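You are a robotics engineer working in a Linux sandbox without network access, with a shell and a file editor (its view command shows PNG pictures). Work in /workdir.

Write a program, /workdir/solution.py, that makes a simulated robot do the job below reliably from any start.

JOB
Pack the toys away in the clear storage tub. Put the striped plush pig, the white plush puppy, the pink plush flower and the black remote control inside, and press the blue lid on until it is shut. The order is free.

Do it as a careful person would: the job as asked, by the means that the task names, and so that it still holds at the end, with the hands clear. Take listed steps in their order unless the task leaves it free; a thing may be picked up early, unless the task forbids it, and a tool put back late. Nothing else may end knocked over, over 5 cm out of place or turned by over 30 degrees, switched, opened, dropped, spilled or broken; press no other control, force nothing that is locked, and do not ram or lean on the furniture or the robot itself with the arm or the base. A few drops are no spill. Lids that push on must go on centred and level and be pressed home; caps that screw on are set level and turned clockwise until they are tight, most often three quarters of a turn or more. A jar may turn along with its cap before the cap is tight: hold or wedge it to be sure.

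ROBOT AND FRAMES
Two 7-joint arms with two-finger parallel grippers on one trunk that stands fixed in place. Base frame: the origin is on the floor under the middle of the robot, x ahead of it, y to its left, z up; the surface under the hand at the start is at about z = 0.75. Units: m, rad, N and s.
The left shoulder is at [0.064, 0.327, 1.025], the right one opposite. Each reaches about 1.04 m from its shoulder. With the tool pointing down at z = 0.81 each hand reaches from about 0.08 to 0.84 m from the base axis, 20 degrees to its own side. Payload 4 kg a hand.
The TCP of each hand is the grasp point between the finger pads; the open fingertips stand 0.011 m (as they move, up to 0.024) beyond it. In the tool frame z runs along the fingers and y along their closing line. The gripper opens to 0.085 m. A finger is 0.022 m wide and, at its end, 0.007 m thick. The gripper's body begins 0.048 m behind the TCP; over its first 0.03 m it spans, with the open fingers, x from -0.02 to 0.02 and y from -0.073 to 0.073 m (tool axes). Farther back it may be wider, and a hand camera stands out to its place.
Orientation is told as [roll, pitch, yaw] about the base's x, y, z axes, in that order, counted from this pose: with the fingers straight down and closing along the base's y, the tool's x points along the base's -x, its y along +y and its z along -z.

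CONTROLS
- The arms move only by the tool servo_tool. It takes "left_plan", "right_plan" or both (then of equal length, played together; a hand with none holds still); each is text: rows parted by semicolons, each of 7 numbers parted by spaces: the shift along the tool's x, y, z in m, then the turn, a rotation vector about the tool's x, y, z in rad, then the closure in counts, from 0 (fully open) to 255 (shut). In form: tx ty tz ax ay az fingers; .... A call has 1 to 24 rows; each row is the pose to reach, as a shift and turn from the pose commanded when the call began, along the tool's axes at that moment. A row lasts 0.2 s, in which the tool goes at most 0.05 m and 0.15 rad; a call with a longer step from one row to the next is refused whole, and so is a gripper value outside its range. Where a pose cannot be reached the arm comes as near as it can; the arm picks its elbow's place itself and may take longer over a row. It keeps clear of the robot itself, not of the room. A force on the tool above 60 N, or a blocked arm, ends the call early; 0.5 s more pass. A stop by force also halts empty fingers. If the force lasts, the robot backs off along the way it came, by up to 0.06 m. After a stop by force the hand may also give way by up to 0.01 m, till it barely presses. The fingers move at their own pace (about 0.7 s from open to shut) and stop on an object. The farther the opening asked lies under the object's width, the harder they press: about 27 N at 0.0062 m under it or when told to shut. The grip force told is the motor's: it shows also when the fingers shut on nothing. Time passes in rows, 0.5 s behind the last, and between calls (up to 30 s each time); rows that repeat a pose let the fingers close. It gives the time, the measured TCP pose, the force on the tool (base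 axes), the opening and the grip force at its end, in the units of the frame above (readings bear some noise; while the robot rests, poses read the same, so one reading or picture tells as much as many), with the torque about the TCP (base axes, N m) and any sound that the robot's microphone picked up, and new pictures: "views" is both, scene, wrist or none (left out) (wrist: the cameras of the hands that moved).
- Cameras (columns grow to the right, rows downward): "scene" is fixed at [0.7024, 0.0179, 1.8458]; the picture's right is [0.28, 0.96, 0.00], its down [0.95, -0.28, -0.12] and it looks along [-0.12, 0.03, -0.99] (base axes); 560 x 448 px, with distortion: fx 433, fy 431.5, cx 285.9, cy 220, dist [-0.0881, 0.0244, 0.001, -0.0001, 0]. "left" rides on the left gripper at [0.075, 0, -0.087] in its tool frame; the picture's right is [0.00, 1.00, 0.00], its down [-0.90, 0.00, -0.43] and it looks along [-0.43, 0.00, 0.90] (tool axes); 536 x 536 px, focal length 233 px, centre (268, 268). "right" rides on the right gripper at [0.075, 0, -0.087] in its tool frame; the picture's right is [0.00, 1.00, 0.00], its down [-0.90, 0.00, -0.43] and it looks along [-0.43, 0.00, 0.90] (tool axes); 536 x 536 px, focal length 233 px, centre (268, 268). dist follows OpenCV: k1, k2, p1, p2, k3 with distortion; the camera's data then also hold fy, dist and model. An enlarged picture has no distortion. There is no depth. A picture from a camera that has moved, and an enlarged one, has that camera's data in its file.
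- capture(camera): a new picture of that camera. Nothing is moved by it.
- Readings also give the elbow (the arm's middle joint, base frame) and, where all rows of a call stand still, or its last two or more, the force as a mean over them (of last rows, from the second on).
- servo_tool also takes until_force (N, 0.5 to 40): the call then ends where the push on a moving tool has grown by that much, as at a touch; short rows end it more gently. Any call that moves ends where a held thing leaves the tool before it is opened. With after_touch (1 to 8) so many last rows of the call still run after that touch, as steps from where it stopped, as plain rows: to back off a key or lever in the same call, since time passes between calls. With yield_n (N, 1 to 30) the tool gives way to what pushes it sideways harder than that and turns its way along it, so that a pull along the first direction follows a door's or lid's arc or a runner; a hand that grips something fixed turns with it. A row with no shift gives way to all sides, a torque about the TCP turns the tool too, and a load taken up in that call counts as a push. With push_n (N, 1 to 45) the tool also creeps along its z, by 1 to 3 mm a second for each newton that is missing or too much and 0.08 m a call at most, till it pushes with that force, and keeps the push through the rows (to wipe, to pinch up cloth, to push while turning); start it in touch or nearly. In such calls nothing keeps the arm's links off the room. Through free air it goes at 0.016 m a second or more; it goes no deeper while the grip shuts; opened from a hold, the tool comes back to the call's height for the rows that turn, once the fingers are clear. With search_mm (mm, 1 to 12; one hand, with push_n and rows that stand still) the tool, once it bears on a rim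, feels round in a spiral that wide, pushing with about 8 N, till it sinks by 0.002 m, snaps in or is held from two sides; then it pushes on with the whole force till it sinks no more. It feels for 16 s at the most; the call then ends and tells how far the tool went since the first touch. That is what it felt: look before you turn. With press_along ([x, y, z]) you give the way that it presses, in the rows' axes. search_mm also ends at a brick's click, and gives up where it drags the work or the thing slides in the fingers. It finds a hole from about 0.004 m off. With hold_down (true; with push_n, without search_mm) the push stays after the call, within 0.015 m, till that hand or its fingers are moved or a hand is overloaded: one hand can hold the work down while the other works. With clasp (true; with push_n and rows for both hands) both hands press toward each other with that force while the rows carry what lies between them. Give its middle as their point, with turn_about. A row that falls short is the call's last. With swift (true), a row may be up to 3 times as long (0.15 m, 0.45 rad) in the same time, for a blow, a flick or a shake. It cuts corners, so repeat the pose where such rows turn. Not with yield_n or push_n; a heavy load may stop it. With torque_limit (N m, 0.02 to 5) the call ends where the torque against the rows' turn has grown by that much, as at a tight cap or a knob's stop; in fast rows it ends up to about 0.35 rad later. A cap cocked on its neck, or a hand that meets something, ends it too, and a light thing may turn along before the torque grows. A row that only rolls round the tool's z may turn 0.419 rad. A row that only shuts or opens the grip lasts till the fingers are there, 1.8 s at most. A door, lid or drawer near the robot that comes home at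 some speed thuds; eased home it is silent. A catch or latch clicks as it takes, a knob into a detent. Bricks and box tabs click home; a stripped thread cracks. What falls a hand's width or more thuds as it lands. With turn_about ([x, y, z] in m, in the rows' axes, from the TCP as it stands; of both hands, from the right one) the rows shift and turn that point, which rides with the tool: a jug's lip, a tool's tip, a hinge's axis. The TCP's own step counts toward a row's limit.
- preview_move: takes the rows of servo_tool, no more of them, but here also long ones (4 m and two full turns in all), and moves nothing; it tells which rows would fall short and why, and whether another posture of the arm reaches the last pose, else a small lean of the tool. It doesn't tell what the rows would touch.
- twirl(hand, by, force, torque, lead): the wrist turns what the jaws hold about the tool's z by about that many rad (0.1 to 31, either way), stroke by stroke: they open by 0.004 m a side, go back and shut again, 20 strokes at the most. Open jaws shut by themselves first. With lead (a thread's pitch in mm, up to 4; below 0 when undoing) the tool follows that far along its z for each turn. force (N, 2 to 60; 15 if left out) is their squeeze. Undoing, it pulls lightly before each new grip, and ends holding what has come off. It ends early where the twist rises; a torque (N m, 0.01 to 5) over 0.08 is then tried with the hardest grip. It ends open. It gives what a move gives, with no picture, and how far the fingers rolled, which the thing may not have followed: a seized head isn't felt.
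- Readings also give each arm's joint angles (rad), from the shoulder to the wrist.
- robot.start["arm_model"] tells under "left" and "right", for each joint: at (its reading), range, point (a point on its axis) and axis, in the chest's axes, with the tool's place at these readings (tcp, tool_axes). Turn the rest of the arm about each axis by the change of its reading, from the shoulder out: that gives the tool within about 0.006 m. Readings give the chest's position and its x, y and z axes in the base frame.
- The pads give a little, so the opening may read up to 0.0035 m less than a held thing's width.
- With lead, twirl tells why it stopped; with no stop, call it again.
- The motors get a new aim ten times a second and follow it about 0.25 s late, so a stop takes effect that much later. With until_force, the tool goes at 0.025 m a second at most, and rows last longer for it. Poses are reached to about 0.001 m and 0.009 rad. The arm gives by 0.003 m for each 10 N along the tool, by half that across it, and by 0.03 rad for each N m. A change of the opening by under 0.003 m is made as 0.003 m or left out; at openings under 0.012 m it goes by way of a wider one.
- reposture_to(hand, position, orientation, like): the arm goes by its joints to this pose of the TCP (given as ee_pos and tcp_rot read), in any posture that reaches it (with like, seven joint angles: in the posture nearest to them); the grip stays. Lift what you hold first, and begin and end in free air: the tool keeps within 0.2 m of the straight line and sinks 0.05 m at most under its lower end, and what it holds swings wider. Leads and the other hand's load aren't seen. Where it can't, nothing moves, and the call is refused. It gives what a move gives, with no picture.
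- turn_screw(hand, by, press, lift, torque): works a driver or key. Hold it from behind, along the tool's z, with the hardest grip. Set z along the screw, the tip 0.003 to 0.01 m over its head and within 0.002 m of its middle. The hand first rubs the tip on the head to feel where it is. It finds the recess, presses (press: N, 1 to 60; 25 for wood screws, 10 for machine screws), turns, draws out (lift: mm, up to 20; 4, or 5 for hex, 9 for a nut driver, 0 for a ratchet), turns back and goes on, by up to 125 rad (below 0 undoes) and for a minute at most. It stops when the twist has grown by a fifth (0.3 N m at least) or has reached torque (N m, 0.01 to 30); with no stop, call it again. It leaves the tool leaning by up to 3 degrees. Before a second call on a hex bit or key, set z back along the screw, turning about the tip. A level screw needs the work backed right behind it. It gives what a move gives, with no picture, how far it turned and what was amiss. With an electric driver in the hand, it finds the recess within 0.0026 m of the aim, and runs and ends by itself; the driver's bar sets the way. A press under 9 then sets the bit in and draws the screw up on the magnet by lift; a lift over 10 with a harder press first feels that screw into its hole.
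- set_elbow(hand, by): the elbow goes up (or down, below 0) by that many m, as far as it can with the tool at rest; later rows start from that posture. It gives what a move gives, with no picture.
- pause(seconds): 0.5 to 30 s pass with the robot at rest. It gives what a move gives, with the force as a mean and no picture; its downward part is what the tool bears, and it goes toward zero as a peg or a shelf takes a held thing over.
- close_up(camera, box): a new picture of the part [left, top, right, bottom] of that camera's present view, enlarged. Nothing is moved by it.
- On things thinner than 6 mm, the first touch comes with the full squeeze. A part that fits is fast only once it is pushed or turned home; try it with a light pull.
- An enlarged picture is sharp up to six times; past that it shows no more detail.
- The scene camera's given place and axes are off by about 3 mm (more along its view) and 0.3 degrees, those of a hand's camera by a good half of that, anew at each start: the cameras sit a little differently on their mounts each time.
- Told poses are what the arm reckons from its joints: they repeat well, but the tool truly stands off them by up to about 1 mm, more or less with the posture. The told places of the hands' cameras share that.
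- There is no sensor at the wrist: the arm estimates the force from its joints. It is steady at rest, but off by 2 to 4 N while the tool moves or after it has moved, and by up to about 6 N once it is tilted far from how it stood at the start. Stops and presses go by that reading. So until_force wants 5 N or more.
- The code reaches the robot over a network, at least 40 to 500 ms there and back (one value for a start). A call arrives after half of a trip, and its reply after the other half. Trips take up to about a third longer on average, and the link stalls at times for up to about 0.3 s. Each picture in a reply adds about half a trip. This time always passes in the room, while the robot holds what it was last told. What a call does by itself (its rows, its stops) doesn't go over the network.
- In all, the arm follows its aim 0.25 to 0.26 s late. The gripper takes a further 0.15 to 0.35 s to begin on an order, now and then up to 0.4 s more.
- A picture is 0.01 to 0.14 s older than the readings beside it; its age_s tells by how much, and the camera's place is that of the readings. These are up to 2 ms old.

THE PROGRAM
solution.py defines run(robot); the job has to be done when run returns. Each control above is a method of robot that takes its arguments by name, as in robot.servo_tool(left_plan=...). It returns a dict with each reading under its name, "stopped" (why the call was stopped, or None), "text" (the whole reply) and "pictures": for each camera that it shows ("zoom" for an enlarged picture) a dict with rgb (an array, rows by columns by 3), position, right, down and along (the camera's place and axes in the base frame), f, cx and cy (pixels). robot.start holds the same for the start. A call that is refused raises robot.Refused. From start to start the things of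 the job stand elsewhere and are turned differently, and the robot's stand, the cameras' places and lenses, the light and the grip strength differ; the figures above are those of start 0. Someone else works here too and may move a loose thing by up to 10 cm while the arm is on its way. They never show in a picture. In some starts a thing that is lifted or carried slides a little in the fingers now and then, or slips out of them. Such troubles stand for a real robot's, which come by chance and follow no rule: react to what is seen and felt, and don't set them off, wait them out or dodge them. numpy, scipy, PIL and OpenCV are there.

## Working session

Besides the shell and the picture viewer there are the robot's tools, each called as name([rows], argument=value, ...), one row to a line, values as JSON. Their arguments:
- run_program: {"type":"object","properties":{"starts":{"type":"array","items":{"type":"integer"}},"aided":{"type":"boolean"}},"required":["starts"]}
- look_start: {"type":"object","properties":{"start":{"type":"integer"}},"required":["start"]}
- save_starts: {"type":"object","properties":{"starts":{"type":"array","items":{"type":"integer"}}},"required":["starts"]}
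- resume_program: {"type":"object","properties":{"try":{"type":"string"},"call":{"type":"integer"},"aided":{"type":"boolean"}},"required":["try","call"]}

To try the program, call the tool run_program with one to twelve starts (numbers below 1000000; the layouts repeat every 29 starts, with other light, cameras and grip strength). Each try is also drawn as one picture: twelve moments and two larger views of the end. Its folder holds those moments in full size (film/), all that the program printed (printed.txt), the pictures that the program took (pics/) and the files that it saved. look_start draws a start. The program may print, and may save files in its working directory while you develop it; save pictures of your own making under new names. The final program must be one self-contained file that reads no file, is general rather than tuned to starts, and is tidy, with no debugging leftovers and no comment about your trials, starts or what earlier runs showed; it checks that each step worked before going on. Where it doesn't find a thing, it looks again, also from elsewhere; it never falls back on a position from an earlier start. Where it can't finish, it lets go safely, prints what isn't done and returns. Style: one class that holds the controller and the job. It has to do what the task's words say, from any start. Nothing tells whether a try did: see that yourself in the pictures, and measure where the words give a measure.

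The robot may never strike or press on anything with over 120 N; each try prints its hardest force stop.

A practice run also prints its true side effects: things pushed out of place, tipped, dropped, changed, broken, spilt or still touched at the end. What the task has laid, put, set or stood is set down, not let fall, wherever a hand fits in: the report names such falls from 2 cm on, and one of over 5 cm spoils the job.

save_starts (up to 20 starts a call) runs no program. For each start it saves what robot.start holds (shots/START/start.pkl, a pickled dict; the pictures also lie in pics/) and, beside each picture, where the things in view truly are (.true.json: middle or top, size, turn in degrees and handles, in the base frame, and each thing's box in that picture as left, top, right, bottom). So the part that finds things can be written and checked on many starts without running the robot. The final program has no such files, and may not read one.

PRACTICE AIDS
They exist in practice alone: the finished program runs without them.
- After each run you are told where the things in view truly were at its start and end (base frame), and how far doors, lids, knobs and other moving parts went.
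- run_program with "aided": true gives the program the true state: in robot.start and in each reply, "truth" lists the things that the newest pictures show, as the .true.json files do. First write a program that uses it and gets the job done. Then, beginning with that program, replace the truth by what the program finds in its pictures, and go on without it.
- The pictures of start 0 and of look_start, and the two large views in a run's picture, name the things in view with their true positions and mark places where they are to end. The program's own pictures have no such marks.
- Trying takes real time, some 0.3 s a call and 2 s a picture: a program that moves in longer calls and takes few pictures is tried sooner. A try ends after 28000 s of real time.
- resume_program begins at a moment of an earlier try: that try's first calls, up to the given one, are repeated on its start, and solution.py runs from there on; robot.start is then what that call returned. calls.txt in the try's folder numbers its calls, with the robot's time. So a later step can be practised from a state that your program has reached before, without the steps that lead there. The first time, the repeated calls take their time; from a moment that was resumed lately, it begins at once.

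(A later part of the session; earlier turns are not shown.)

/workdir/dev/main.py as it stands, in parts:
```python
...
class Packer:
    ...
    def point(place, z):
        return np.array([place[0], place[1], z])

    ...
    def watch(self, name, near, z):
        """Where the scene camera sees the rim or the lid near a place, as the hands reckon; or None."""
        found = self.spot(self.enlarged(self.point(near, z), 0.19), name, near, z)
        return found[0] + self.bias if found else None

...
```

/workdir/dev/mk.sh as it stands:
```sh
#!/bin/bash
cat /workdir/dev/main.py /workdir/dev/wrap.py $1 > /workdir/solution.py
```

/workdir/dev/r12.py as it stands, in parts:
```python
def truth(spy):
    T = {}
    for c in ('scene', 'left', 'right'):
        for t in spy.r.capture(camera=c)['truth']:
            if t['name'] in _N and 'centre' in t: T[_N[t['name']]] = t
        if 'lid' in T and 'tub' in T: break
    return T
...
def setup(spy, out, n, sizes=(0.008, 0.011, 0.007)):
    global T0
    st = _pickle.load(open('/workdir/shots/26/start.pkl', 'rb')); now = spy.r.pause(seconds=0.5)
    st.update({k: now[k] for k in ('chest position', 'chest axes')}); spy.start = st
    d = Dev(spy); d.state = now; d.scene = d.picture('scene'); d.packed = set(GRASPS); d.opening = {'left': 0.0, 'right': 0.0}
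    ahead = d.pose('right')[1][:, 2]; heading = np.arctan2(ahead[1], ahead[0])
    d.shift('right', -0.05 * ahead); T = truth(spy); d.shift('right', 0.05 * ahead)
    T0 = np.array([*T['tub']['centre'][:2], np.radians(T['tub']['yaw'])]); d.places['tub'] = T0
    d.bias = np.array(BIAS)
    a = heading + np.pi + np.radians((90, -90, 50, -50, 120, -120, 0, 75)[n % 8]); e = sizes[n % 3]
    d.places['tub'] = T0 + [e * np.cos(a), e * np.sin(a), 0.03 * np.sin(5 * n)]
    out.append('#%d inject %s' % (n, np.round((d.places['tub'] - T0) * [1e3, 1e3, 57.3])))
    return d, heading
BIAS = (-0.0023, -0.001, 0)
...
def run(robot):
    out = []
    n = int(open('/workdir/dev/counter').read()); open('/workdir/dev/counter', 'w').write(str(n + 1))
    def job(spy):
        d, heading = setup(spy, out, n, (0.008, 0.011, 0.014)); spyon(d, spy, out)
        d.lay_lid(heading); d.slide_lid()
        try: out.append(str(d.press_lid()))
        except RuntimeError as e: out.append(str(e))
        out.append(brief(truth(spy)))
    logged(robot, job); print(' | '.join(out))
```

resume_program(try="077_start26", call=112, aided=true)

```text
start 26: the program ran to its end; ended at 289 s after 34 calls; force stops 0; side effects: none; picture: runs/096_start26/film.png
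truly, at the start (base frame, m): remote control middle [0.366, 0.233, 0.761], turned 80.0 degrees; storage tub top [0.583, 0.371, 0.753], turned 75.0 degrees; striped plush pig middle [0.4, -0.104, 0.776]; storage tub middle [0.583, 0.371, 0.802], turned 75.0 degrees; plush puppy middle [0.74, 0.081, 0.768]; plush flower middle [0.592, -0.049, 0.768]; drive stick middle [0.37, 0.277, 0.787], turned to -0.0 degrees (shut 0.0, open 25.0); artificial plant middle [0.583, 0.084, 0.781], turned -129.0 degrees
truly, at the end (base frame, m): remote control middle [0.57, 0.324, 0.764], turned 161.0 degrees; storage tub middle [0.584, 0.371, 0.802], turned 75.0 degrees; plush puppy middle [0.606, 0.385, 0.81]; plush flower middle [0.589, 0.394, 0.77]; tub lid middle [0.588, 0.369, 0.854], turned -105.0 degrees; front wheels middle [0.85, 0.496, 0.781], turned to 6.0 degrees (shut 0.0, open 360.0); artificial plant middle [0.583, 0.084, 0.781], turned -129.0 degrees; battery cover middle [0.85, 0.544, 0.794], turned -90.0 degrees; radio car middle [0.85, 0.548, 0.773], turned -90.0 degrees; rear wheels middle [0.85, 0.6, 0.788], turned to 0.0 degrees (shut 0.0, open 360.0)
truly, parts that move: drive stick turns from 0 (shut) to 25 (open) degrees: -0 at the start, -0 to -0 on the way, -0 at the end; front wheels turns from 0 (shut) to 360 (open) degrees: 6 at the start, 6 to 6 on the way, 6 at the end; rear wheels turns from 0 (shut) to 360 (open) degrees: 0 at the start, 0 to 0 on the way, 0 at the end
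picks 0 surveys 0 stowlooks 0 drags 0 pushes 0 presses 1 takes 0 stick 0 refused 0 lost 0 short 0 | 
#0 inject [ 7. -4.  0.] | {'tub': ([0, 0], 0)} | True | tub [1 0] off [ 4 -2] 0 t0
```

resume_program(try="077_start26", call=112, aided=true)

```text
start 26: the program ran to its end; ended at 341 s after 69 calls; force stops 0; side effects: none; picture: runs/097_start26/film.png
truly, at the start (base frame, m): remote control middle [0.366, 0.233, 0.761], turned 80.0 degrees; storage tub top [0.583, 0.371, 0.753], turned 75.0 degrees; striped plush pig middle [0.4, -0.104, 0.776]; storage tub middle [0.583, 0.371, 0.802], turned 75.0 degrees; plush puppy middle [0.74, 0.081, 0.768]; plush flower middle [0.592, -0.049, 0.768]; drive stick middle [0.37, 0.277, 0.787], turned to -0.0 degrees (shut 0.0, open 25.0); artificial plant middle [0.583, 0.084, 0.781], turned -129.0 degrees
truly, at the end (base frame, m): remote control middle [0.571, 0.324, 0.764], turned 161.0 degrees; storage tub middle [0.584, 0.371, 0.802], turned 75.0 degrees; plush puppy middle [0.607, 0.385, 0.81]; plush flower middle [0.589, 0.394, 0.77]; tub lid middle [0.584, 0.374, 0.854], turned -107.0 degrees; front wheels middle [0.85, 0.496, 0.781], turned to 6.0 degrees (shut 0.0, open 360.0); artificial plant middle [0.583, 0.084, 0.781], turned -129.0 degrees; battery cover middle [0.85, 0.544, 0.794], turned -90.0 degrees; radio car middle [0.85, 0.548, 0.773], turned -90.0 degrees; rear wheels middle [0.85, 0.6, 0.788], turned to 0.0 degrees (shut 0.0, open 360.0)
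truly, parts that move: drive stick turns from 0 (shut) to 25 (open) degrees: -0 at the start, -0 to -0 on the way, -0 at the end; front wheels turns from 0 (shut) to 360 (open) degrees: 6 at the start, 6 to 6 on the way, 6 at the end; rear wheels turns from 0 (shut) to 360 (open) degrees: 0 at the start, 0 to 0 on the way, 0 at the end; test button slides from 0 (shut) to 3 (open) mm: -0 at the start, -0 to -0 on the way, -0 at the end
picks 0 surveys 0 stowlooks 0 drags 0 pushes 0 presses 2 takes 0 stick 0 refused 0 lost 0 short 0 | 
#1 inject [-10.   5.  -2.] | {'tub': ([0, 0], 0)} | {'tub': ([1, 0], 0)} | slope [28. -7.] | True | tub [1 0] off [0 3] -2 t0
```

resume_program(try="077_start26", call=112, aided=true)

```text
start 26: the program ran to its end; ended at 441 s after 135 calls; force stops 0; side effects: none; picture: runs/098_start26/film.png
truly, at the start (base frame, m): remote control middle [0.366, 0.233, 0.761], turned 80.0 degrees; storage tub top [0.583, 0.371, 0.753], turned 75.0 degrees; striped plush pig middle [0.4, -0.104, 0.776]; storage tub middle [0.583, 0.371, 0.802], turned 75.0 degrees; plush puppy middle [0.74, 0.081, 0.768]; plush flower middle [0.592, -0.049, 0.768]; drive stick middle [0.37, 0.277, 0.787], turned to -0.0 degrees (shut 0.0, open 25.0); artificial plant middle [0.583, 0.084, 0.781], turned -129.0 degrees
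truly, at the end (base frame, m): remote control middle [0.572, 0.326, 0.764], turned 160.0 degrees; storage tub middle [0.586, 0.373, 0.802], turned 75.0 degrees; plush puppy middle [0.608, 0.386, 0.81]; plush flower middle [0.59, 0.395, 0.77]; tub lid middle [0.586, 0.369, 0.854], turned -106.0 degrees; front wheels middle [0.85, 0.496, 0.781], turned to 6.0 degrees (shut 0.0, open 360.0); battery cover middle [0.85, 0.544, 0.794], turned -90.0 degrees; artificial plant middle [0.583, 0.084, 0.781], turned -129.0 degrees; radio car middle [0.85, 0.548, 0.773], turned -90.0 degrees; rear wheels middle [0.85, 0.6, 0.788], turned to 0.0 degrees (shut 0.0, open 360.0)
truly, parts that move: drive stick turns from 0 (shut) to 25 (open) degrees: -0 at the start, -0 to -0 on the way, -0 at the end; front wheels turns from 0 (shut) to 360 (open) degrees: 6 at the start, 6 to 6 on the way, 6 at the end; rear wheels turns from 0 (shut) to 360 (open) degrees: 0 at the start, 0 to 0 on the way, 0 at the end; test button slides from 0 (shut) to 3 (open) mm: -0 at the start, -0 to -0 on the way, -0 at the end
picks 0 surveys 0 stowlooks 0 drags 0 pushes 0 presses 4 takes 0 stick 0 refused 0 lost 0 short 0 | 
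#2 inject [  6. -13.  -1.] | {'tub': ([1, 1], 0)} | {'tub': ([2, 2], 0)} | slope [-5. 17.] | {'tub': ([2, 2], 0)} | slope [-0. 29.] | {'tub': ([2, 2], 0)} | slope [10. 30.] | True | tub [3 2] off [ 0 -4] -1 t0
```

resume_program(try="077_start26", call=112, aided=true)

```text
start 26: the program ran to its end; ended at 338 s after 69 calls; force stops 0; side effects: none; picture: runs/099_start26/film.png
truly, at the start (base frame, m): remote control middle [0.366, 0.233, 0.761], turned 80.0 degrees; storage tub top [0.583, 0.371, 0.753], turned 75.0 degrees; striped plush pig middle [0.4, -0.104, 0.776]; storage tub middle [0.583, 0.371, 0.802], turned 75.0 degrees; plush puppy middle [0.74, 0.081, 0.768]; plush flower middle [0.592, -0.049, 0.768]; drive stick middle [0.37, 0.277, 0.787], turned to -0.0 degrees (shut 0.0, open 25.0); artificial plant middle [0.583, 0.084, 0.781], turned -129.0 degrees
truly, at the end (base frame, m): remote control middle [0.573, 0.324, 0.764], turned 161.0 degrees; storage tub middle [0.586, 0.371, 0.802], turned 75.0 degrees; plush puppy middle [0.608, 0.385, 0.81]; plush flower middle [0.59, 0.394, 0.77]; tub lid middle [0.582, 0.369, 0.854], turned -105.0 degrees; front wheels middle [0.85, 0.496, 0.781], turned to 6.0 degrees (shut 0.0, open 360.0); artificial plant middle [0.583, 0.084, 0.781], turned -129.0 degrees; battery cover middle [0.85, 0.544, 0.794], turned -90.0 degrees; radio car middle [0.85, 0.548, 0.773], turned -90.0 degrees; rear wheels middle [0.85, 0.6, 0.788], turned to 0.0 degrees (shut 0.0, open 360.0)
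truly, parts that move: drive stick turns from 0 (shut) to 25 (open) degrees: -0 at the start, -0 to -0 on the way, -0 at the end; front wheels turns from 0 (shut) to 360 (open) degrees: 6 at the start, 6 to 6 on the way, 6 at the end; rear wheels turns from 0 (shut) to 360 (open) degrees: 0 at the start, 0 to 0 on the way, 0 at the end; test button slides from 0 (shut) to 3 (open) mm: -0 at the start, -0 to -0 on the way, -0 at the end
picks 0 surveys 0 stowlooks 0 drags 0 pushes 0 presses 2 takes 0 stick 0 refused 0 lost 0 short 0 | 
#3 inject [-8. -2.  1.] | {'tub': ([0, 0], 0)} | {'tub': ([0, 0], 0)} | slope [29.  4.] | True | tub [3 0] off [-4 -2] 0 t0
```

```bash
cd /workdir && python3 - <<'EOF'
for f in ('rhead.py', 'r12.py'):
    s = open('/workdir/dev/' + f).read()
    s = s.replace("""    d.bias = np.array(BIAS)
""", """    T = truth(spy); c = np.array(T['lid']['centre']); out.append('droop %s' % T['lid']['tilt'])
    d.bias = np.array(BIAS) if T['lid']['tilt'] > 5 else d.point(c - d.watch('lid', c, c[2]), 0)
""")
    open('/workdir/dev/' + f, 'w').write(s)
EOF
dev/mk.sh /workdir/dev/r12.py; cat dev/counter
```

```text
4
```

resume_program(try="077_start20", call=112, aided=true)

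```text
start 20: the program ran to its end; ended at 288 s after 37 calls; force stops 0; side effects: none; picture: runs/100_start20/film.png
truly, at the start (base frame, m): remote control middle [0.316, 0.259, 0.761], turned 29.0 degrees; storage tub top [0.657, 0.36, 0.753], turned -124.0 degrees; striped plush pig middle [0.45, -0.154, 0.776]; storage tub middle [0.657, 0.36, 0.802], turned -124.0 degrees; plush puppy middle [0.79, 0.031, 0.768]; plush flower middle [0.642, -0.099, 0.768]; drive stick middle [0.353, 0.284, 0.787], turned to -0.0 degrees (shut 0.0, open 25.0); light button middle [0.294, 0.225, 0.764], slid to -0.0 (shut 0.0, open 0.003); artificial plant middle [0.633, 0.034, 0.781], turned -129.0 degrees
truly, at the end (base frame, m): remote control middle [0.635, 0.334, 0.764], turned -34.0 degrees; striped plush pig middle [0.61, 0.338, 0.802]; storage tub middle [0.66, 0.362, 0.802], turned -124.0 degrees; plush puppy middle [0.677, 0.372, 0.8]; plush flower middle [0.673, 0.4, 0.77]; tub lid middle [0.66, 0.363, 0.856], turned -118.0 degrees; front wheels middle [0.9, 0.446, 0.781], turned to 6.0 degrees (shut 0.0, open 360.0); cover screw middle [0.9, 0.467, 0.79], turned -90.0 degrees; battery cover middle [0.9, 0.494, 0.794], turned -90.0 degrees; radio car middle [0.9, 0.498, 0.773], turned -90.0 degrees; rear wheels middle [0.9, 0.549, 0.788], turned to 0.0 degrees (shut 0.0, open 360.0); car power switch middle [0.903, 0.565, 0.798], slid to 0.0 (shut 0.0, open 0.006); artificial plant middle [0.633, 0.034, 0.781], turned -129.0 degrees; battery tester middle [0.69, 0.77, 0.765], turned -90.0 degrees
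truly, parts that move: drive stick turns from 0 (shut) to 25 (open) degrees: -0 at the start, -0.2 to 1.2 on the way, 1.1 at the end; light button slides from 0 (shut) to 3 (open) mm: -0 at the start, -0 to -0 on the way, -0 at the end; front wheels turns from 0 (shut) to 360 (open) degrees: 6 at the start, 6 to 6 on the way, 6 at the end; rear wheels turns from 0 (shut) to 360 (open) degrees: 0 at the start, 0 to 0 on the way, 0 at the end; test button slides from 0 (shut) to 3 (open) mm: -0 at the start, -0 to -0 on the way, -0 at the end; clear pencil case lid turns from 0 (shut) to 115 (open) degrees: -0 at the start, -0 to -0 on the way, -0 at the end; blue pencil case lid turns from 0 (shut) to 115 (open) degrees: -0 at the start, -0 to -0 on the way, -0 at the end; green box lid turns from 0 (shut) to 115 (open) degrees: -0 at the start, -0 to -0 on the way, -0 at the end
picks 0 surveys 0 stowlooks 0 drags 0 pushes 0 presses 1 takes 0 stick 0 refused 1 lost 0 short 1 | 
droop 2 | #4 inject [11. -1.  2.] | {'tub': ([2, 2], 0)} | True | tub [3 2] off [0 1] 6 t0
```

resume_program(try="077_start23", call=112, aided=true)

```text
start 23: the program ran to its end; ended at 433 s after 136 calls; force stops 0; side effects: none; picture: runs/101_start23/film.png
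truly, at the start (base frame, m): remote control middle [0.369, 0.283, 0.761], turned -25.0 degrees; storage tub top [0.609, 0.375, 0.753], turned -163.0 degrees; striped plush pig middle [0.45, -0.054, 0.776]; storage tub middle [0.609, 0.375, 0.802], turned -163.0 degrees; plush puppy middle [0.79, 0.131, 0.768]; plush flower middle [0.642, 0.001, 0.768]; drive stick middle [0.411, 0.268, 0.787], turned to -0.0 degrees (shut 0.0, open 25.0); light button middle [0.329, 0.282, 0.764], slid to -0.0 (shut 0.0, open 0.003); artificial plant middle [0.633, 0.134, 0.781], turned -129.0 degrees
truly, at the end (base frame, m): remote control middle [0.629, 0.33, 0.764], turned 12.0 degrees; striped plush pig middle [0.609, 0.325, 0.802]; storage tub middle [0.617, 0.376, 0.802], turned -163.0 degrees; plush puppy middle [0.627, 0.394, 0.801]; plush flower middle [0.608, 0.397, 0.77]; tub lid middle [0.618, 0.381, 0.854], turned -162.0 degrees; artificial plant middle [0.633, 0.134, 0.781], turned -129.0 degrees
truly, parts that move: drive stick turns from 0 (shut) to 25 (open) degrees: -0 at the start, -0.2 to 0.1 on the way, 0.1 at the end; light button slides from 0 (shut) to 3 (open) mm: -0 at the start, -0 to -0 on the way, -0 at the end; front wheels turns from 0 (shut) to 360 (open) degrees: 6 at the start, 6 to 6 on the way, 6 at the end; rear wheels turns from 0 (shut) to 360 (open) degrees: 0 at the start, 0 to 0 on the way, 0 at the end; clear pencil case lid turns from 0 (shut) to 115 (open) degrees: -0 at the start, -0 to -0 on the way, -0 at the end; blue pencil case lid turns from 0 (shut) to 115 (open) degrees: -0 at the start, -0 to -0 on the way, -0 at the end; pink box lid turns from 0 (shut) to 115 (open) degrees: -0 at the start, -0 to -0 on the way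, -0 at the end
picks 0 surveys 0 stowlooks 0 drags 0 pushes 0 presses 4 takes 0 stick 0 refused 0 lost 3 short 0 | 
droop 7 | #5 inject [ 3. 14. -0.] | {'tub': ([6, 1], 0)} | {'tub': ([6, 2], 0)} | slope [ -2. -11.] | {'tub': ([7, 1], 0)} | slope [  8. -26.] | {'tub': ([7, 1], 0)} | slope [  7. -30.] | True | tub [8 1] off [1 5] 1 t0
```

resume_program(try="077_start25", call=112, aided=true)

```text
start 25: the program ran to its end; ended at 418 s after 104 calls; force stops 0; side effects: none; picture: runs/102_start25/film.png
truly, at the start (base frame, m): remote control middle [0.291, -0.014, 0.761], turned 154.0 degrees; storage tub top [0.555, 0.261, 0.753], turned -96.0 degrees; striped plush pig middle [0.45, -0.154, 0.776]; storage tub middle [0.555, 0.261, 0.802], turned -96.0 degrees; plush puppy middle [0.79, 0.031, 0.768]; plush flower middle [0.642, -0.099, 0.768]; light button middle [0.331, -0.013, 0.764], slid to -0.0 (shut 0.0, open 0.003); drive stick middle [0.25, 0.002, 0.787], turned to -0.0 degrees (shut 0.0, open 25.0); artificial plant middle [0.633, 0.034, 0.781], turned -129.0 degrees
truly, at the end (base frame, m): remote control middle [0.553, 0.213, 0.764], turned 175.0 degrees; storage tub top [0.557, 0.261, 0.753], turned -96.0 degrees; striped plush pig middle [0.585, 0.223, 0.802]; storage tub middle [0.557, 0.261, 0.802], turned -96.0 degrees; plush puppy middle [0.57, 0.275, 0.811]; plush flower middle [0.556, 0.286, 0.77]; tub lid middle [0.558, 0.258, 0.854], turned -98.0 degrees; artificial plant middle [0.633, 0.034, 0.781], turned -129.0 degrees; front wheels middle [0.9, 0.446, 0.781], turned to 6.0 degrees (shut 0.0, open 360.0); battery cover middle [0.9, 0.494, 0.794], turned -90.0 degrees; radio car middle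 [0.9, 0.498, 0.773], turned -90.0 degrees
truly, parts that move: light button slides from 0 (shut) to 3 (open) mm: -0 at the start, -0 to -0 on the way, -0 at the end; drive stick turns from 0 (shut) to 25 (open) degrees: -0 at the start, -0 to 0.1 on the way, -0 at the end; front wheels turns from 0 (shut) to 360 (open) degrees: 6 at the start, 6 to 6 on the way, 6 at the end; clear pencil case lid turns from 0 (shut) to 115 (open) degrees: -0 at the start, -0 to -0 on the way, -0 at the end; blue pencil case lid turns from 0 (shut) to 115 (open) degrees: -0 at the start, -0 to -0 on the way, -0 at the end; rear wheels turns from 0 (shut) to 360 (open) degrees: 0 at the start, 0 to 0 on the way, 0 at the end; pink box lid turns from 0 (shut) to 115 (open) degrees: -0 at the start, -0 to -0 on the way, -0 at the end
picks 0 surveys 0 stowlooks 0 drags 0 pushes 0 presses 3 takes 0 stick 0 refused 0 lost 2 short 0 | 
droop 2 | #6 inject [-2. -8. -2.] | {'tub': ([0, 0], 0)} | {'tub': ([1, 0], 0)} | slope [-3. 31.] | {'tub': ([1, 0], 0)} | slope [18. 16.] | True | tub [2 0] off [ 1 -3] -2 t0
```

resume_program(try="077_start27", call=112, aided=true)

```text
start 27: the program ran to its end; ended at 366 s after 72 calls; force stops 0; side effects: none; picture: runs/103_start27/film.png
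truly, at the start (base frame, m): remote control middle [0.349, 0.313, 0.761], turned -61.0 degrees; storage tub top [0.689, 0.328, 0.753], turned 40.0 degrees; striped plush pig middle [0.45, -0.154, 0.776]; storage tub middle [0.689, 0.328, 0.802], turned 40.0 degrees; plush puppy middle [0.79, 0.031, 0.768]; plush flower middle [0.642, -0.099, 0.768]; drive stick middle [0.374, 0.276, 0.787], turned to -0.0 degrees (shut 0.0, open 25.0); artificial plant middle [0.633, 0.034, 0.781], turned -129.0 degrees
truly, at the end (base frame, m): remote control middle [0.717, 0.287, 0.764], turned 34.0 degrees; storage tub top [0.694, 0.327, 0.753], turned 39.0 degrees; striped plush pig middle [0.704, 0.273, 0.802]; storage tub middle [0.694, 0.327, 0.802], turned 39.0 degrees; plush puppy middle [0.696, 0.346, 0.8]; plush flower middle [0.671, 0.345, 0.77]; tub lid middle [0.694, 0.323, 0.854], turned -139.0 degrees; front wheels middle [0.9, 0.446, 0.781], turned to 6.0 degrees (shut 0.0, open 360.0); cover screw middle [0.9, 0.467, 0.79], turned -90.0 degrees; battery cover middle [0.9, 0.494, 0.794], turned -90.0 degrees; radio car middle [0.9, 0.498, 0.773], turned -90.0 degrees; rear wheels middle [0.9, 0.549, 0.788], turned to 0.0 degrees (shut 0.0, open 360.0); artificial plant middle [0.633, 0.034, 0.781], turned -129.0 degrees
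truly, parts that move: drive stick turns from 0 (shut) to 25 (open) degrees: -0 at the start, -0.2 to -0 on the way, -0 at the end; front wheels turns from 0 (shut) to 360 (open) degrees: 6 at the start, 6 to 6 on the way, 6 at the end; rear wheels turns from 0 (shut) to 360 (open) degrees: 0 at the start, 0 to 0 on the way, 0 at the end; clear pencil case lid turns from 0 (shut) to 115 (open) degrees: -0 at the start, -0 to -0 on the way, -0 at the end; blue pencil case lid turns from 0 (shut) to 115 (open) degrees: -0 at the start, -0 to -0 on the way, -0 at the end; test button slides from 0 (shut) to 3 (open) mm: -0 at the start, -0 to -0 on the way, -0 at the end; pink box lid turns from 0 (shut) to 115 (open) degrees: -0 at the start, -0 to -0 on the way, -0 at the end
picks 0 surveys 0 stowlooks 0 drags 0 pushes 0 presses 2 takes 0 stick 0 refused 0 lost 1 short 0 | 
droop 3 | #7 inject [  5. -10.  -1.] | {'tub': ([0, 0], 0)} | {'tub': ([4, -1], 0)} | slope [-4. 30.] | True | tub [ 5 -1] off [ 0 -4] 2 t0
```

resume_program(try="077_start21", call=112, aided=true)

```text
start 21: the program ran to its end; ended at 275 s after 35 calls; force stops 0; side effects: none; picture: runs/104_start21/film.png
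truly, at the start (base frame, m): remote control middle [0.397, -0.082, 0.761], turned -81.0 degrees; storage tub top [0.729, 0.352, 0.753], turned 59.0 degrees; striped plush pig middle [0.5, -0.154, 0.776]; storage tub middle [0.729, 0.352, 0.802], turned 59.0 degrees; plush puppy middle [0.84, 0.031, 0.768]; plush flower middle [0.692, -0.099, 0.768]; drive stick middle [0.408, -0.125, 0.787], turned to -0.0 degrees (shut 0.0, open 25.0); light button middle [0.373, -0.049, 0.764], slid to -0.0 (shut 0.0, open 0.003)
truly, at the end (base frame, m): remote control middle [0.707, 0.31, 0.764], turned -34.0 degrees; striped plush pig middle [0.688, 0.321, 0.802]; storage tub middle [0.731, 0.353, 0.802], turned 59.0 degrees; tub lid middle [0.731, 0.353, 0.856], turned -114.0 degrees; front wheels middle [0.95, 0.446, 0.781], turned to 6.0 degrees (shut 0.0, open 360.0); battery cover middle [0.95, 0.494, 0.794], turned -90.0 degrees; radio car middle [0.95, 0.498, 0.773], turned -90.0 degrees; rear wheels middle [0.95, 0.549, 0.788], turned to 0.0 degrees (shut 0.0, open 360.0); artificial plant middle [0.683, 0.034, 0.781], turned -129.0 degrees; test button middle [0.7, 0.77, 0.77], slid to -0.0 (shut 0.0, open 0.003); battery tester middle [0.74, 0.77, 0.765], turned -90.0 degrees
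truly, parts that move: drive stick turns from 0 (shut) to 25 (open) degrees: -0 at the start, -0.3 to 0.1 on the way, 0.1 at the end; light button slides from 0 (shut) to 3 (open) mm: -0 at the start, -0 to -0 on the way, -0 at the end; front wheels turns from 0 (shut) to 360 (open) degrees: 6 at the start, 6 to 6 on the way, 6 at the end; rear wheels turns from 0 (shut) to 360 (open) degrees: 0 at the start, 0 to 0 on the way, 0 at the end; test button slides from 0 (shut) to 3 (open) mm: -0 at the start, -0 to -0 on the way, -0 at the end; clear pencil case lid turns from 0 (shut) to 115 (open) degrees: -0 at the start, -0 to -0 on the way, -0 at the end; blue pencil case lid turns from 0 (shut) to 115 (open) degrees: -0 at the start, -0 to -0 on the way, -0 at the end; pink box lid turns from 0 (shut) to 115 (open) degrees: -0 at the start, -0 to -0 on the way, -0 at the end
picks 0 surveys 0 stowlooks 0 drags 0 pushes 0 presses 1 takes 0 stick 0 refused 0 lost 0 short 0 | 
droop 13 | #8 inject [12. -8.  1.] | {'tub': ([1, 1], 0)} | True | tub [2 1] off [0 0] 7 t0
```

```bash
cd /workdir && for r in 100_start20 104_start21; do grep -A40 '== press_lid' runs/$r/log.txt | grep -v cand | cut -c1-200; grep REFUSED runs/$r/log.txt; done; grep 'left the tool' runs/101_start23/log.txt | cut -c1-250
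```

```text
== press_lid []
[19] 265s servo r [0.5791, 0.2117, 0.9691] w 0.0 F [1.2, 6.8, 2.8] [0.2 1.2 -0.8 1.8 0.4 -1.0 2.1] e1.20 
[20] reposture_to REFUSED it found no way there; nothing moved
[21] 272s servo r [0.2167, -0.6145, 1.092] w 0.0 F [-0.6, 3.2, -2.1] [-0.1 0.1 1.0 1.6 3.1 -1.5 3.1] e1.44 ['right hand out of reach, approached as far as the arm can: row 22 (row 22: joint 5, 7 at it
[22] close_up {'camera': 'scene', 'box': [289, 73, 398, 181]} 
    trace lid 0.60 [0.6601 0.3663 1.0692] err mm [1.1 3.3] -0.7 deg z 0.856 tilt 0
    trace lid 0.57 [0.6601 0.3664 1.0756] err mm [1.1 3.4] -0.4 deg z 0.856 tilt 0
    watch lid [0.6596 0.3636 1.0692] err mm [0.6 0.6] -0.7 deg z 0.856 tilt 0 tub [ 0.668   0.3595 -2.1368]
[23] 276s repos l [0.5022, 0.3562, 0.9905] w 0.0 F [0.6, 0.2, 0.9] [-0.2 0.1 -0.1 2.0 0.0 0.5 0.0] e1.44 
[24] 278s servo l [0.659, 0.3631, 0.9117] w 0.0851 F [-0.3, -0.5, -0.7]  
[25] 279s servo l [0.6585, 0.3641, 0.8869] w 0.0851 F [0.8, -0.9, 1.4]  
[26] 282s servo l [0.6576, 0.3638, 0.8731] w 0.0851 F [-0.9, 0.8, 2.5]  ['heard: snap', 'stopped in row 8 (left hand): TOUCH']
[27] 283s servo l [0.6578, 0.3638, 0.873] w 0.0856 F [-4.6, 0.7, 14.4]  
    bear 15 lid [0.659, 0.363, 0.856] -118.0 tub [0.659, 0.362, 0.802] -124.0
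[28] 285s servo l [0.6585, 0.3639, 0.8728] w 0.0856 F [-7.5, 0.6, 22.9]  
    bear 22 lid [0.659, 0.363, 0.856] -118.0 tub [0.659, 0.362, 0.802] -124.0
[29] 286s servo l [0.659, 0.3639, 0.8728] w 0.0856 F [-8.0, 0.4, 28.2]  
    bear 28 lid [0.66, 0.363, 0.856] -118.0 tub [0.66, 0.362, 0.802] -124.0
[30] 287s servo l [0.6588, 0.3639, 0.9143] w 0.0851 F [-0.1, -0.5, 0.0]  
[20] reposture_to REFUSED it found no way there; nothing moved
== press_lid []
[18] 251s servo r [0.6501, 0.202, 0.969] w 0.0 F [2.1, -4.5, 3.4] [0.2 1.2 -0.7 1.6 0.6 -0.9 1.9] e1.19 
[19] 259s repos r [0.2, -0.6495, 1.0996] w 0.0 F [0.2, -0.6, 0.2] [-1.1 0.1 0.1 1.6 -0.0 1.5 -0.0] e1.44 
[20] close_up {'camera': 'scene', 'box': [271, 296, 384, 409]} 
    trace lid 0.71 [0.7289 0.3527 1.1423] err mm [-1.1 -0.3] -0.6 deg z 0.856 tilt 0
    trace lid 0.65 [0.7289 0.3529 1.1445] err mm [-1.1 -0.1] -0.4 deg z 0.856 tilt 0
    trace lid 0.69 [0.7289 0.3526 1.1443] err mm [-1.1 -0.4] -0.4 deg z 0.856 tilt 0
    watch lid [0.7266 0.3517 1.1423] err mm [-3.4 -1.3] -0.6 deg z 0.856 tilt 0 tub [0.7406 0.3441 1.0521]
[21] 263s repos l [0.5692, 0.3481, 0.9899] w 0.0 F [1.6, 0.7, 0.6] [-0.1 0.3 -0.0 1.9 0.0 0.6 0.0] e1.43 
[22] 265s servo l [0.7258, 0.3513, 0.9123] w 0.0853 F [1.5, 0.2, 0.1]  
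[23] 266s servo l [0.7248, 0.3518, 0.8867] w 0.0853 F [1.1, -1.2, 0.9]  
[24] 269s servo l [0.7259, 0.3521, 0.874] w 0.0853 F [-0.1, -1.7, 1.3]  ['heard: snap', 'stopped in row 8 (left hand): TOUCH']
[25] 270s servo l [0.7259, 0.352, 0.8739] w 0.0856 F [-4.7, -1.8, 14.5]  
    bear 15 lid [0.73, 0.353, 0.856] -114.0 tub [0.73, 0.353, 0.802] 59.0
[26] 272s servo l [0.7264, 0.352, 0.8739] w 0.0856 F [-5.2, -2.0, 21.3]  
    bear 22 lid [0.731, 0.353, 0.856] -114.0 tub [0.731, 0.353, 0.802] 59.0
[27] 273s servo l [0.7265, 0.3521, 0.8739] w 0.0856 F [-7.9, -2.0, 27.5]  
    bear 28 lid [0.731, 0.353, 0.856] -114.0 tub [0.731, 0.353, 0.802] 59.0
[28] 275s servo l [0.7258, 0.352, 0.9108] w 0.0853 F [1.7, -1.7, 0.7]  
[31] 290s servo l [0.6122, 0.3875, 0.9167] w 0.0848 F [-1.4, 2.1, -0.2]  ['stopped in row 2 (left hand): the held thing left the tool; the commanded pose is now the measured one']
[61] 339s servo l [0.6068, 0.3758, 0.9156] w 0.0848 F [-0.8, 0.5, 0.1]  ['stopped in row 2 (left hand): the held thing left the tool; the commanded pose is now the measured one']
[91] 388s servo l [0.6117, 0.3692, 0.9154] w 0.0848 F [0.3, 2.0, -0.1]  ['stopped in row 2 (left hand): the held thing left the tool; the commanded pose is now the measured one']
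```

```bash
cd /workdir && for f in $(grep -l '== lay_lid' runs/0[4-7]*/log.txt); do t=$(grep -A8 '== lay_lid' $f | grep -o 'watch lid.*tilt [0-9]*' | grep -o 'tilt [0-9]*' | head -1); [ -n "$t" ] && echo -n "$(echo $f | cut -d/ -f2):${t#tilt } "; done; echo; for r in 100_start20 104_start21; do sed -n '1,/== press_lid/p' runs/$r/log.txt | grep -v 'cand\|trace' | cut -c1-170; done
```

```text
[1] capture {'camera': 'scene'} 
[2] 244s servo r [0.551, 0.204, 0.9604] w 0.0103 F [-0.5, 4.5, 2.7] [0.2 1.2 -0.8 1.9 0.4 -1.1 2.1] e1.19 
    ~ lid [0.637, 0.338, 0.958] -> [0.609, 0.297, 0.957] yaw -124.0 tilt 2 top None
[3] 245s servo r [0.5785, 0.2455, 0.9612] w 0.0103 F [-0.1, 5.5, 3.1] [0.3 1.2 -0.8 1.7 0.4 -1.0 2.1] e1.18 
    ~ lid [0.609, 0.297, 0.957] -> [0.637, 0.339, 0.957] yaw -124.0 tilt 2 top None
[4] close_up {'camera': 'scene', 'box': [280, 56, 399, 175]} 
    watch lid [0.6375 0.3417 0.9664] err mm [0.5 2.7] -0.6 deg z 0.957 tilt 2 tub [ 0.657   0.36   -2.1642]
== lay_lid [np.float64(0.9977755119697087)]
[5] 248s servo r [0.5906, 0.2393, 0.8944] w 0.0103 F [-1.3, 5.9, 3.0] [0.3 1.3 -0.7 1.7 0.5 -1.0 2.1] e1.13 
    ~ lid [0.637, 0.339, 0.957] -> [0.649, 0.332, 0.89] yaw -124.0 tilt 2 top None
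[6] close_up {'camera': 'scene', 'box': [285, 72, 398, 185]} 
    watch lid [0.6488 0.3309 0.9707] err mm [-0.2 -1.1] -0.4 deg z 0.889 tilt 2 tub [ 0.668   0.3595 -2.1368]
[7] 250s servo r [0.5951, 0.2381, 0.8758] w 0.0103 F [-2.0, 5.8, 1.9] [0.2 1.4 -0.7 1.6 0.6 -1.0 2.1] e1.11 
    ~ lid [0.649, 0.332, 0.89] -> [0.65, 0.333, 0.871] yaw -122.0 tilt 2 top None
[8] close_up {'camera': 'scene', 'box': [285, 76, 396, 187]} 
    watch lid [0.6506 0.3326 1.0026] err mm [ 0.6 -0.4] -0.6 deg z 0.871 tilt 2 tub [ 0.668   0.3595 -2.1368]
[9] 251s servo r [0.5956, 0.2376, 0.874] w 0.0103 F [-0.9, 4.7, 2.6] [0.2 1.4 -0.7 1.6 0.6 -1.0 2.0] e1.11 
[10] close_up {'camera': 'scene', 'box': [285, 76, 396, 187]} 
    watch lid [0.6494 0.331  1.0061] err mm [-0.6 -2. ] -0.4 deg z 0.869 tilt 3 tub [ 0.668   0.3595 -2.1368]
[11] 253s servo r [0.5956, 0.2386, 0.8579] w 0.0103 F [-2.4, 4.4, 7.7] [0.2 1.4 -0.7 1.6 0.6 -1.1 2.1] e1.09 
    ~ lid [0.65, 0.333, 0.871] -> [0.65, 0.334, 0.859] yaw -122.0 tilt 1 top None
[12] 255s servo r [0.5956, 0.2387, 0.8575] w 0.0304 F [0.6, 5.1, 4.7] [0.2 1.4 -0.7 1.6 0.6 -1.0 2.1] e1.09 
[13] 257s servo r [0.5718, 0.1987, 0.8543] w 0.0304 F [0.5, 6.8, 2.6] [0.2 1.4 -0.7 1.8 0.6 -1.1 2.1] e1.10 
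[14] 258s servo r [0.5717, 0.1989, 0.8539] w 0.0 F [0.5, 6.7, 2.5] [0.2 1.4 -0.7 1.8 0.6 -1.1 2.1] e1.10 
   -> True
== slide_lid []
[15] 261s servo r [0.5925, 0.2339, 0.8544] w 0.0 F [0.1, 2.9, 2.6] [0.2 1.4 -0.7 1.6 0.6 -1.1 2.1] e1.09 
    ~ lid [0.65, 0.334, 0.859] -> [0.657, 0.359, 0.856] yaw -118.0 tilt 0 top None
[16] close_up {'camera': 'scene', 'box': [289, 72, 398, 181]} 
    watch lid [0.6583 0.3597 1.071 ] err mm [1.3 0.7] -0.6 deg z 0.856 tilt 0 tub [ 0.668   0.3595 -2.1368]
[17] 262s servo r [0.5945, 0.2374, 0.8547] w 0.0 F [-0.8, 2.4, 3.6] [0.2 1.4 -0.7 1.6 0.6 -1.0 2.1] e1.09 
    ~ lid [0.657, 0.359, 0.856] -> [0.659, 0.363, 0.856] yaw -119.0 tilt 0 top None
[18] 263s servo r [0.5801, 0.2117, 0.8549] w 0.0 F [0.6, 6.4, 1.4] [0.2 1.4 -0.7 1.7 0.6 -1.1 2.1] e1.10 
== press_lid []
[1] capture {'camera': 'scene'} 
[2] 231s servo r [0.6218, 0.1928, 0.9597] w 0.0104 F [0.6, -3.2, 3.2] [0.2 1.2 -0.7 1.7 0.5 -1.0 2.0] e1.20 
    ~ lid [0.717, 0.319, 0.941] -> [0.691, 0.282, 0.936] yaw -122.0 tilt 12 top None
[3] 233s servo r [0.6509, 0.2332, 0.9592] w 0.0104 F [1.5, -5.3, 2.8] [0.3 1.2 -0.7 1.6 0.5 -0.9 1.9] e1.18 
    ~ lid [0.691, 0.282, 0.936] -> [0.72, 0.322, 0.936] yaw -122.0 tilt 13 top None
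== lay_lid [np.float64(0.9737963267948966)]
[4] 234s servo r [0.6598, 0.2254, 0.8953] w 0.0104 F [-1.0, -4.3, 4.7] [0.2 1.3 -0.6 1.5 0.6 -1.0 1.9] e1.13 
    ~ lid [0.72, 0.322, 0.936] -> [0.73, 0.315, 0.877] yaw -122.0 tilt 10 top None
[5] close_up {'camera': 'scene', 'box': [267, 286, 384, 404]} 
    watch lid [0.7263 0.3131 1.0196] err mm [-3.7 -1.9] 0.4 deg z 0.877 tilt 10 tub [0.7406 0.3441 1.0521]
[6] 236s servo r [0.659, 0.2272, 0.8736] w 0.0104 F [0.9, -4.1, 3.5] [0.2 1.4 -0.6 1.5 0.6 -0.9 1.9] e1.11 
    ~ lid [0.73, 0.315, 0.877] -> [0.727, 0.321, 0.867] yaw -120.0 tilt 4 top None
[7] close_up {'camera': 'scene', 'box': [267, 286, 382, 402]} 
    watch lid [0.7224 0.3175 1.0495] err mm [-4.6 -3.5] 0.1 deg z 0.867 tilt 4 tub [0.7406 0.3441 1.0521]
[8] 237s servo r [0.6593, 0.2281, 0.8747] w 0.0104 F [-0.1, -4.2, 1.4] [0.2 1.4 -0.6 1.5 0.6 -0.9 1.9] e1.11 
[9] close_up {'camera': 'scene', 'box': [267, 286, 382, 402]} 
    watch lid [0.7218 0.319  1.0564] err mm [-4.2 -4. ] -0.5 deg z 0.867 tilt 4 tub [0.7406 0.3441 1.0521]
[10] 239s servo r [0.6606, 0.2286, 0.8575] w 0.0104 F [0.0, -5.4, 5.7] [0.2 1.4 -0.6 1.4 0.7 -1.0 1.9] e1.09 
    ~ lid [0.727, 0.321, 0.867] -> [0.728, 0.324, 0.859] yaw -119.0 tilt 0 top None
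[11] 240s servo r [0.6605, 0.2285, 0.8572] w 0.0304 F [1.1, -5.0, 1.7] [0.2 1.4 -0.6 1.4 0.7 -1.0 1.9] e1.09 
[12] 243s servo r [0.6381, 0.1936, 0.8551] w 0.0304 F [0.5, -4.9, 1.5] [0.2 1.4 -0.6 1.6 0.7 -1.0 1.9] e1.10 
[13] 244s servo r [0.638, 0.1937, 0.8553] w 0.0 F [0.5, -4.7, 1.7] [0.2 1.4 -0.6 1.6 0.7 -1.0 1.9] e1.10 
   -> True
== slide_lid []
[14] 247s servo r [0.6625, 0.2197, 0.8547] w 0.0 F [-1.6, -6.7, 4.8] [0.2 1.4 -0.6 1.4 0.7 -1.0 1.9] e1.10 
    ~ lid [0.728, 0.324, 0.859] -> [0.729, 0.344, 0.858] yaw -114.0 tilt 2 top None
[15] close_up {'camera': 'scene', 'box': [271, 296, 384, 409]} 
    watch lid [0.726  0.3432 1.1471] err mm [-3.  -0.8] -0.3 deg z 0.858 tilt 2 tub [0.7406 0.3441 1.0521]
[16] 248s servo r [0.6666, 0.2271, 0.8548] w 0.0 F [-0.1, -5.2, 3.2] [0.2 1.4 -0.6 1.4 0.7 -0.9 1.9] e1.09 
    ~ lid [0.729, 0.344, 0.858] -> [0.73, 0.353, 0.856] yaw -114.0 tilt 0 top None
[17] 249s servo r [0.6508, 0.2021, 0.8552] w 0.0 F [-1.1, -2.8, 1.8] [0.2 1.4 -0.6 1.5 0.7 -1.0 1.9] e1.10 
== press_lid []
```

```bash
cd /workdir && python3 - <<'EOF'
import glob, re
for f in sorted(glob.glob('runs/0[3-7]*/log.txt')):
    s = open(f).read()
    if '== lay_lid' not in s or '== pick' not in s: continue
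    part = s[s.index('== take_lid'):]
    t = re.findall(r'~ lid .*-> \[[^,]*, [^,]*, ([0-9.]*)\] yaw \S+ tilt (\d+)', part)
    if t: print(f.split('/')[1], ' '.join(b for a, b in t[:9]), end=' | ')
EOF
```

```text
040_start10 2 2 1 2 2 0 1 0 | 040_start11 2 2 1 2 2 0 2 1 0 | 040_start12 2 4 4 4 3 0 1 2 0 | 040_start13 3 3 2 3 2 0 2 0 | 040_start3 2 2 2 2 2 0 1 0 0 | 040_start7 8 11 10 15 3 0 1 0 0 | 040_start8 2 2 2 2 2 0 2 1 0 | 041_start14 2 2 2 9 3 0 2 0 | 041_start15 2 2 2 2 2 0 2 0 | 041_start16 3 3 3 2 3 0 2 1 1 | 041_start17 2 14 14 14 3 0 2 0 | 041_start18 3 3 2 2 2 0 2 2 0 | 041_start19 3 3 2 8 3 0 2 2 0 | 041_start29 2 2 2 3 2 0 2 1 | 041_start5 3 3 2 2 2 1 17 11 30 | 048_start16 3 3 2 2 2 3 0 2 0 | 048_start29 3 3 2 3 2 2 0 2 1 | 048_start30 2 6 10 10 10 2 3 1 1 | 048_start31 2 2 2 2 2 2 1 2 0 | 048_start33 3 3 2 2 2 2 0 2 0 | 048_start35 2 2 2 2 2 3 0 2 0 | 048_start38 2 2 2 5 5 3 0 2 0 | 048_start5 2 2 2 2 2 2 1 2 0 | 053_start32 2 11 11 11 10 3 0 1 0 | 053_start34 3 3 2 2 2 2 0 1 0 | 053_start36 2 2 2 2 2 2 1 2 0 | 053_start37 3 3 3 2 2 2 0 0 | 053_start39 3 3 2 2 2 2 0 2 0 | 053_start40 2 2 1 2 1 2 1 2 0 | 053_start41 2 2 2 2 2 2 1 2 0 | 053_start42 2 2 2 2 2 2 1 0 0 | 054_start40 2 2 2 2 2 2 1 2 0 | 054_start43 2 2 2 2 2 2 0 0 0 | 054_start44 2 2 2 2 2 3 0 2 0 | 054_start45 2 2 2 2 2 2 0 1 0 | 055_start40 2 2 1 2 2 2 1 2 0 | 057_start59 2 2 2 2 2 2 0 1 0 | 057_start60 8 10 15 18 11 3 3 1 2 | 057_start61 2 2 2 2 2 2 1 1 0 | 057_start62 2 2 2 2 2 2 0 2 0 | 057_start63 3 3 2 2 2 2 0 1 0 | 057_start64 7 10 10 11 10 3 2 1 2 | 057_start65 2 2 14 20 10 3 1 2 0 | 057_start67 2 3 5 5 5 3 2 1 | 057_start68 2 2 2 2 2 2 0 1 0 | 057_start69 2 2 1 2 2 2 1 2 0 | 057_start70 2 2 7 6 6 3 1 2 0 | 067_start14 2 2 2 2 2 2 0 2 0 | 067_start17 8 12 12 13 11 3 1 2 0 | 067_start30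 2 2 2 6 6 3 1 1 0 | 067_start38 2 2 2 3 2 2 2 0 2 | 067_start60 2 2 2 2 2 2 1 2 0 | 067_start66 2 2 2 3 2 2 0 2 0 | 067_start67 2 2 2 2 5 3 0 2 0 | 067_start7 3 2 11 10 10 2 2 1 0 | 067_start70 2 2 2 2 2 2 1 2 0 | 069_start15 2 2 2 2 2 2 1 2 0 | 069_start16 3 3 3 3 2 3 3 1 2 | 069_start44 2 2 1 2 2 2 1 2 0 | 069_start73 2 2 9 10 10 3 0 2 0 | 069_start8 3 3 2 3 3 2 0 2 0 | 070_start74 2 3 2 2 2 2 0 2 0 | 070_start76 3 3 2 2 2 3 0 2 0 | 071_start73 2 2 2 2 2 2 1 2 0 | 072_start14 2 2 2 2 2 2 1 1 0 | 072_start17 2 12 12 12 10 3 2 1 2 | 072_start30 2 2 2 2 2 2 1 1 0 | 072_start60 2 2 5 5 5 3 0 1 1 | 072_start66 2 2 2 2 7 3 0 1 0 | 072_start7 3 3 10 10 10 2 3 8 2 | 072_start70 2 2 2 5 10 3 0 2 0 | 073_start14 2 2 2 2 2 2 0 1 0 | 073_start60 2 2 5 5 5 4 3 3 2 | 073_start66 2 8 8 5 4 4 1 3 1 | 073_start70 2 2 2 2 2 2 1 2 0 | 075_start17 2 12 11 15 10 3 1 2 0 | 075_start30 2 2 2 2 2 2 1 1 0 | 075_start38 2 2 4 4 5 3 0 2 0 | 075_start40 2 2 1 2 2 2 1 2 0 | 075_start45 2 2 2 2 2 3 1 0 0 | 075_start60 2 2 5 5 5 3 3 0 2 | 075_start67 2 2 2 2 2 3 0 2 0 | 075_start7 2 2 2 2 2 2 1 1 0 | 078_start22 3 2 2 2 3 2 3 0 2 | 078_start24 3 14 13 13 10 3 3 0 2 | 078_start26 2 11 10 12 10 3 1 1 0 | 
```

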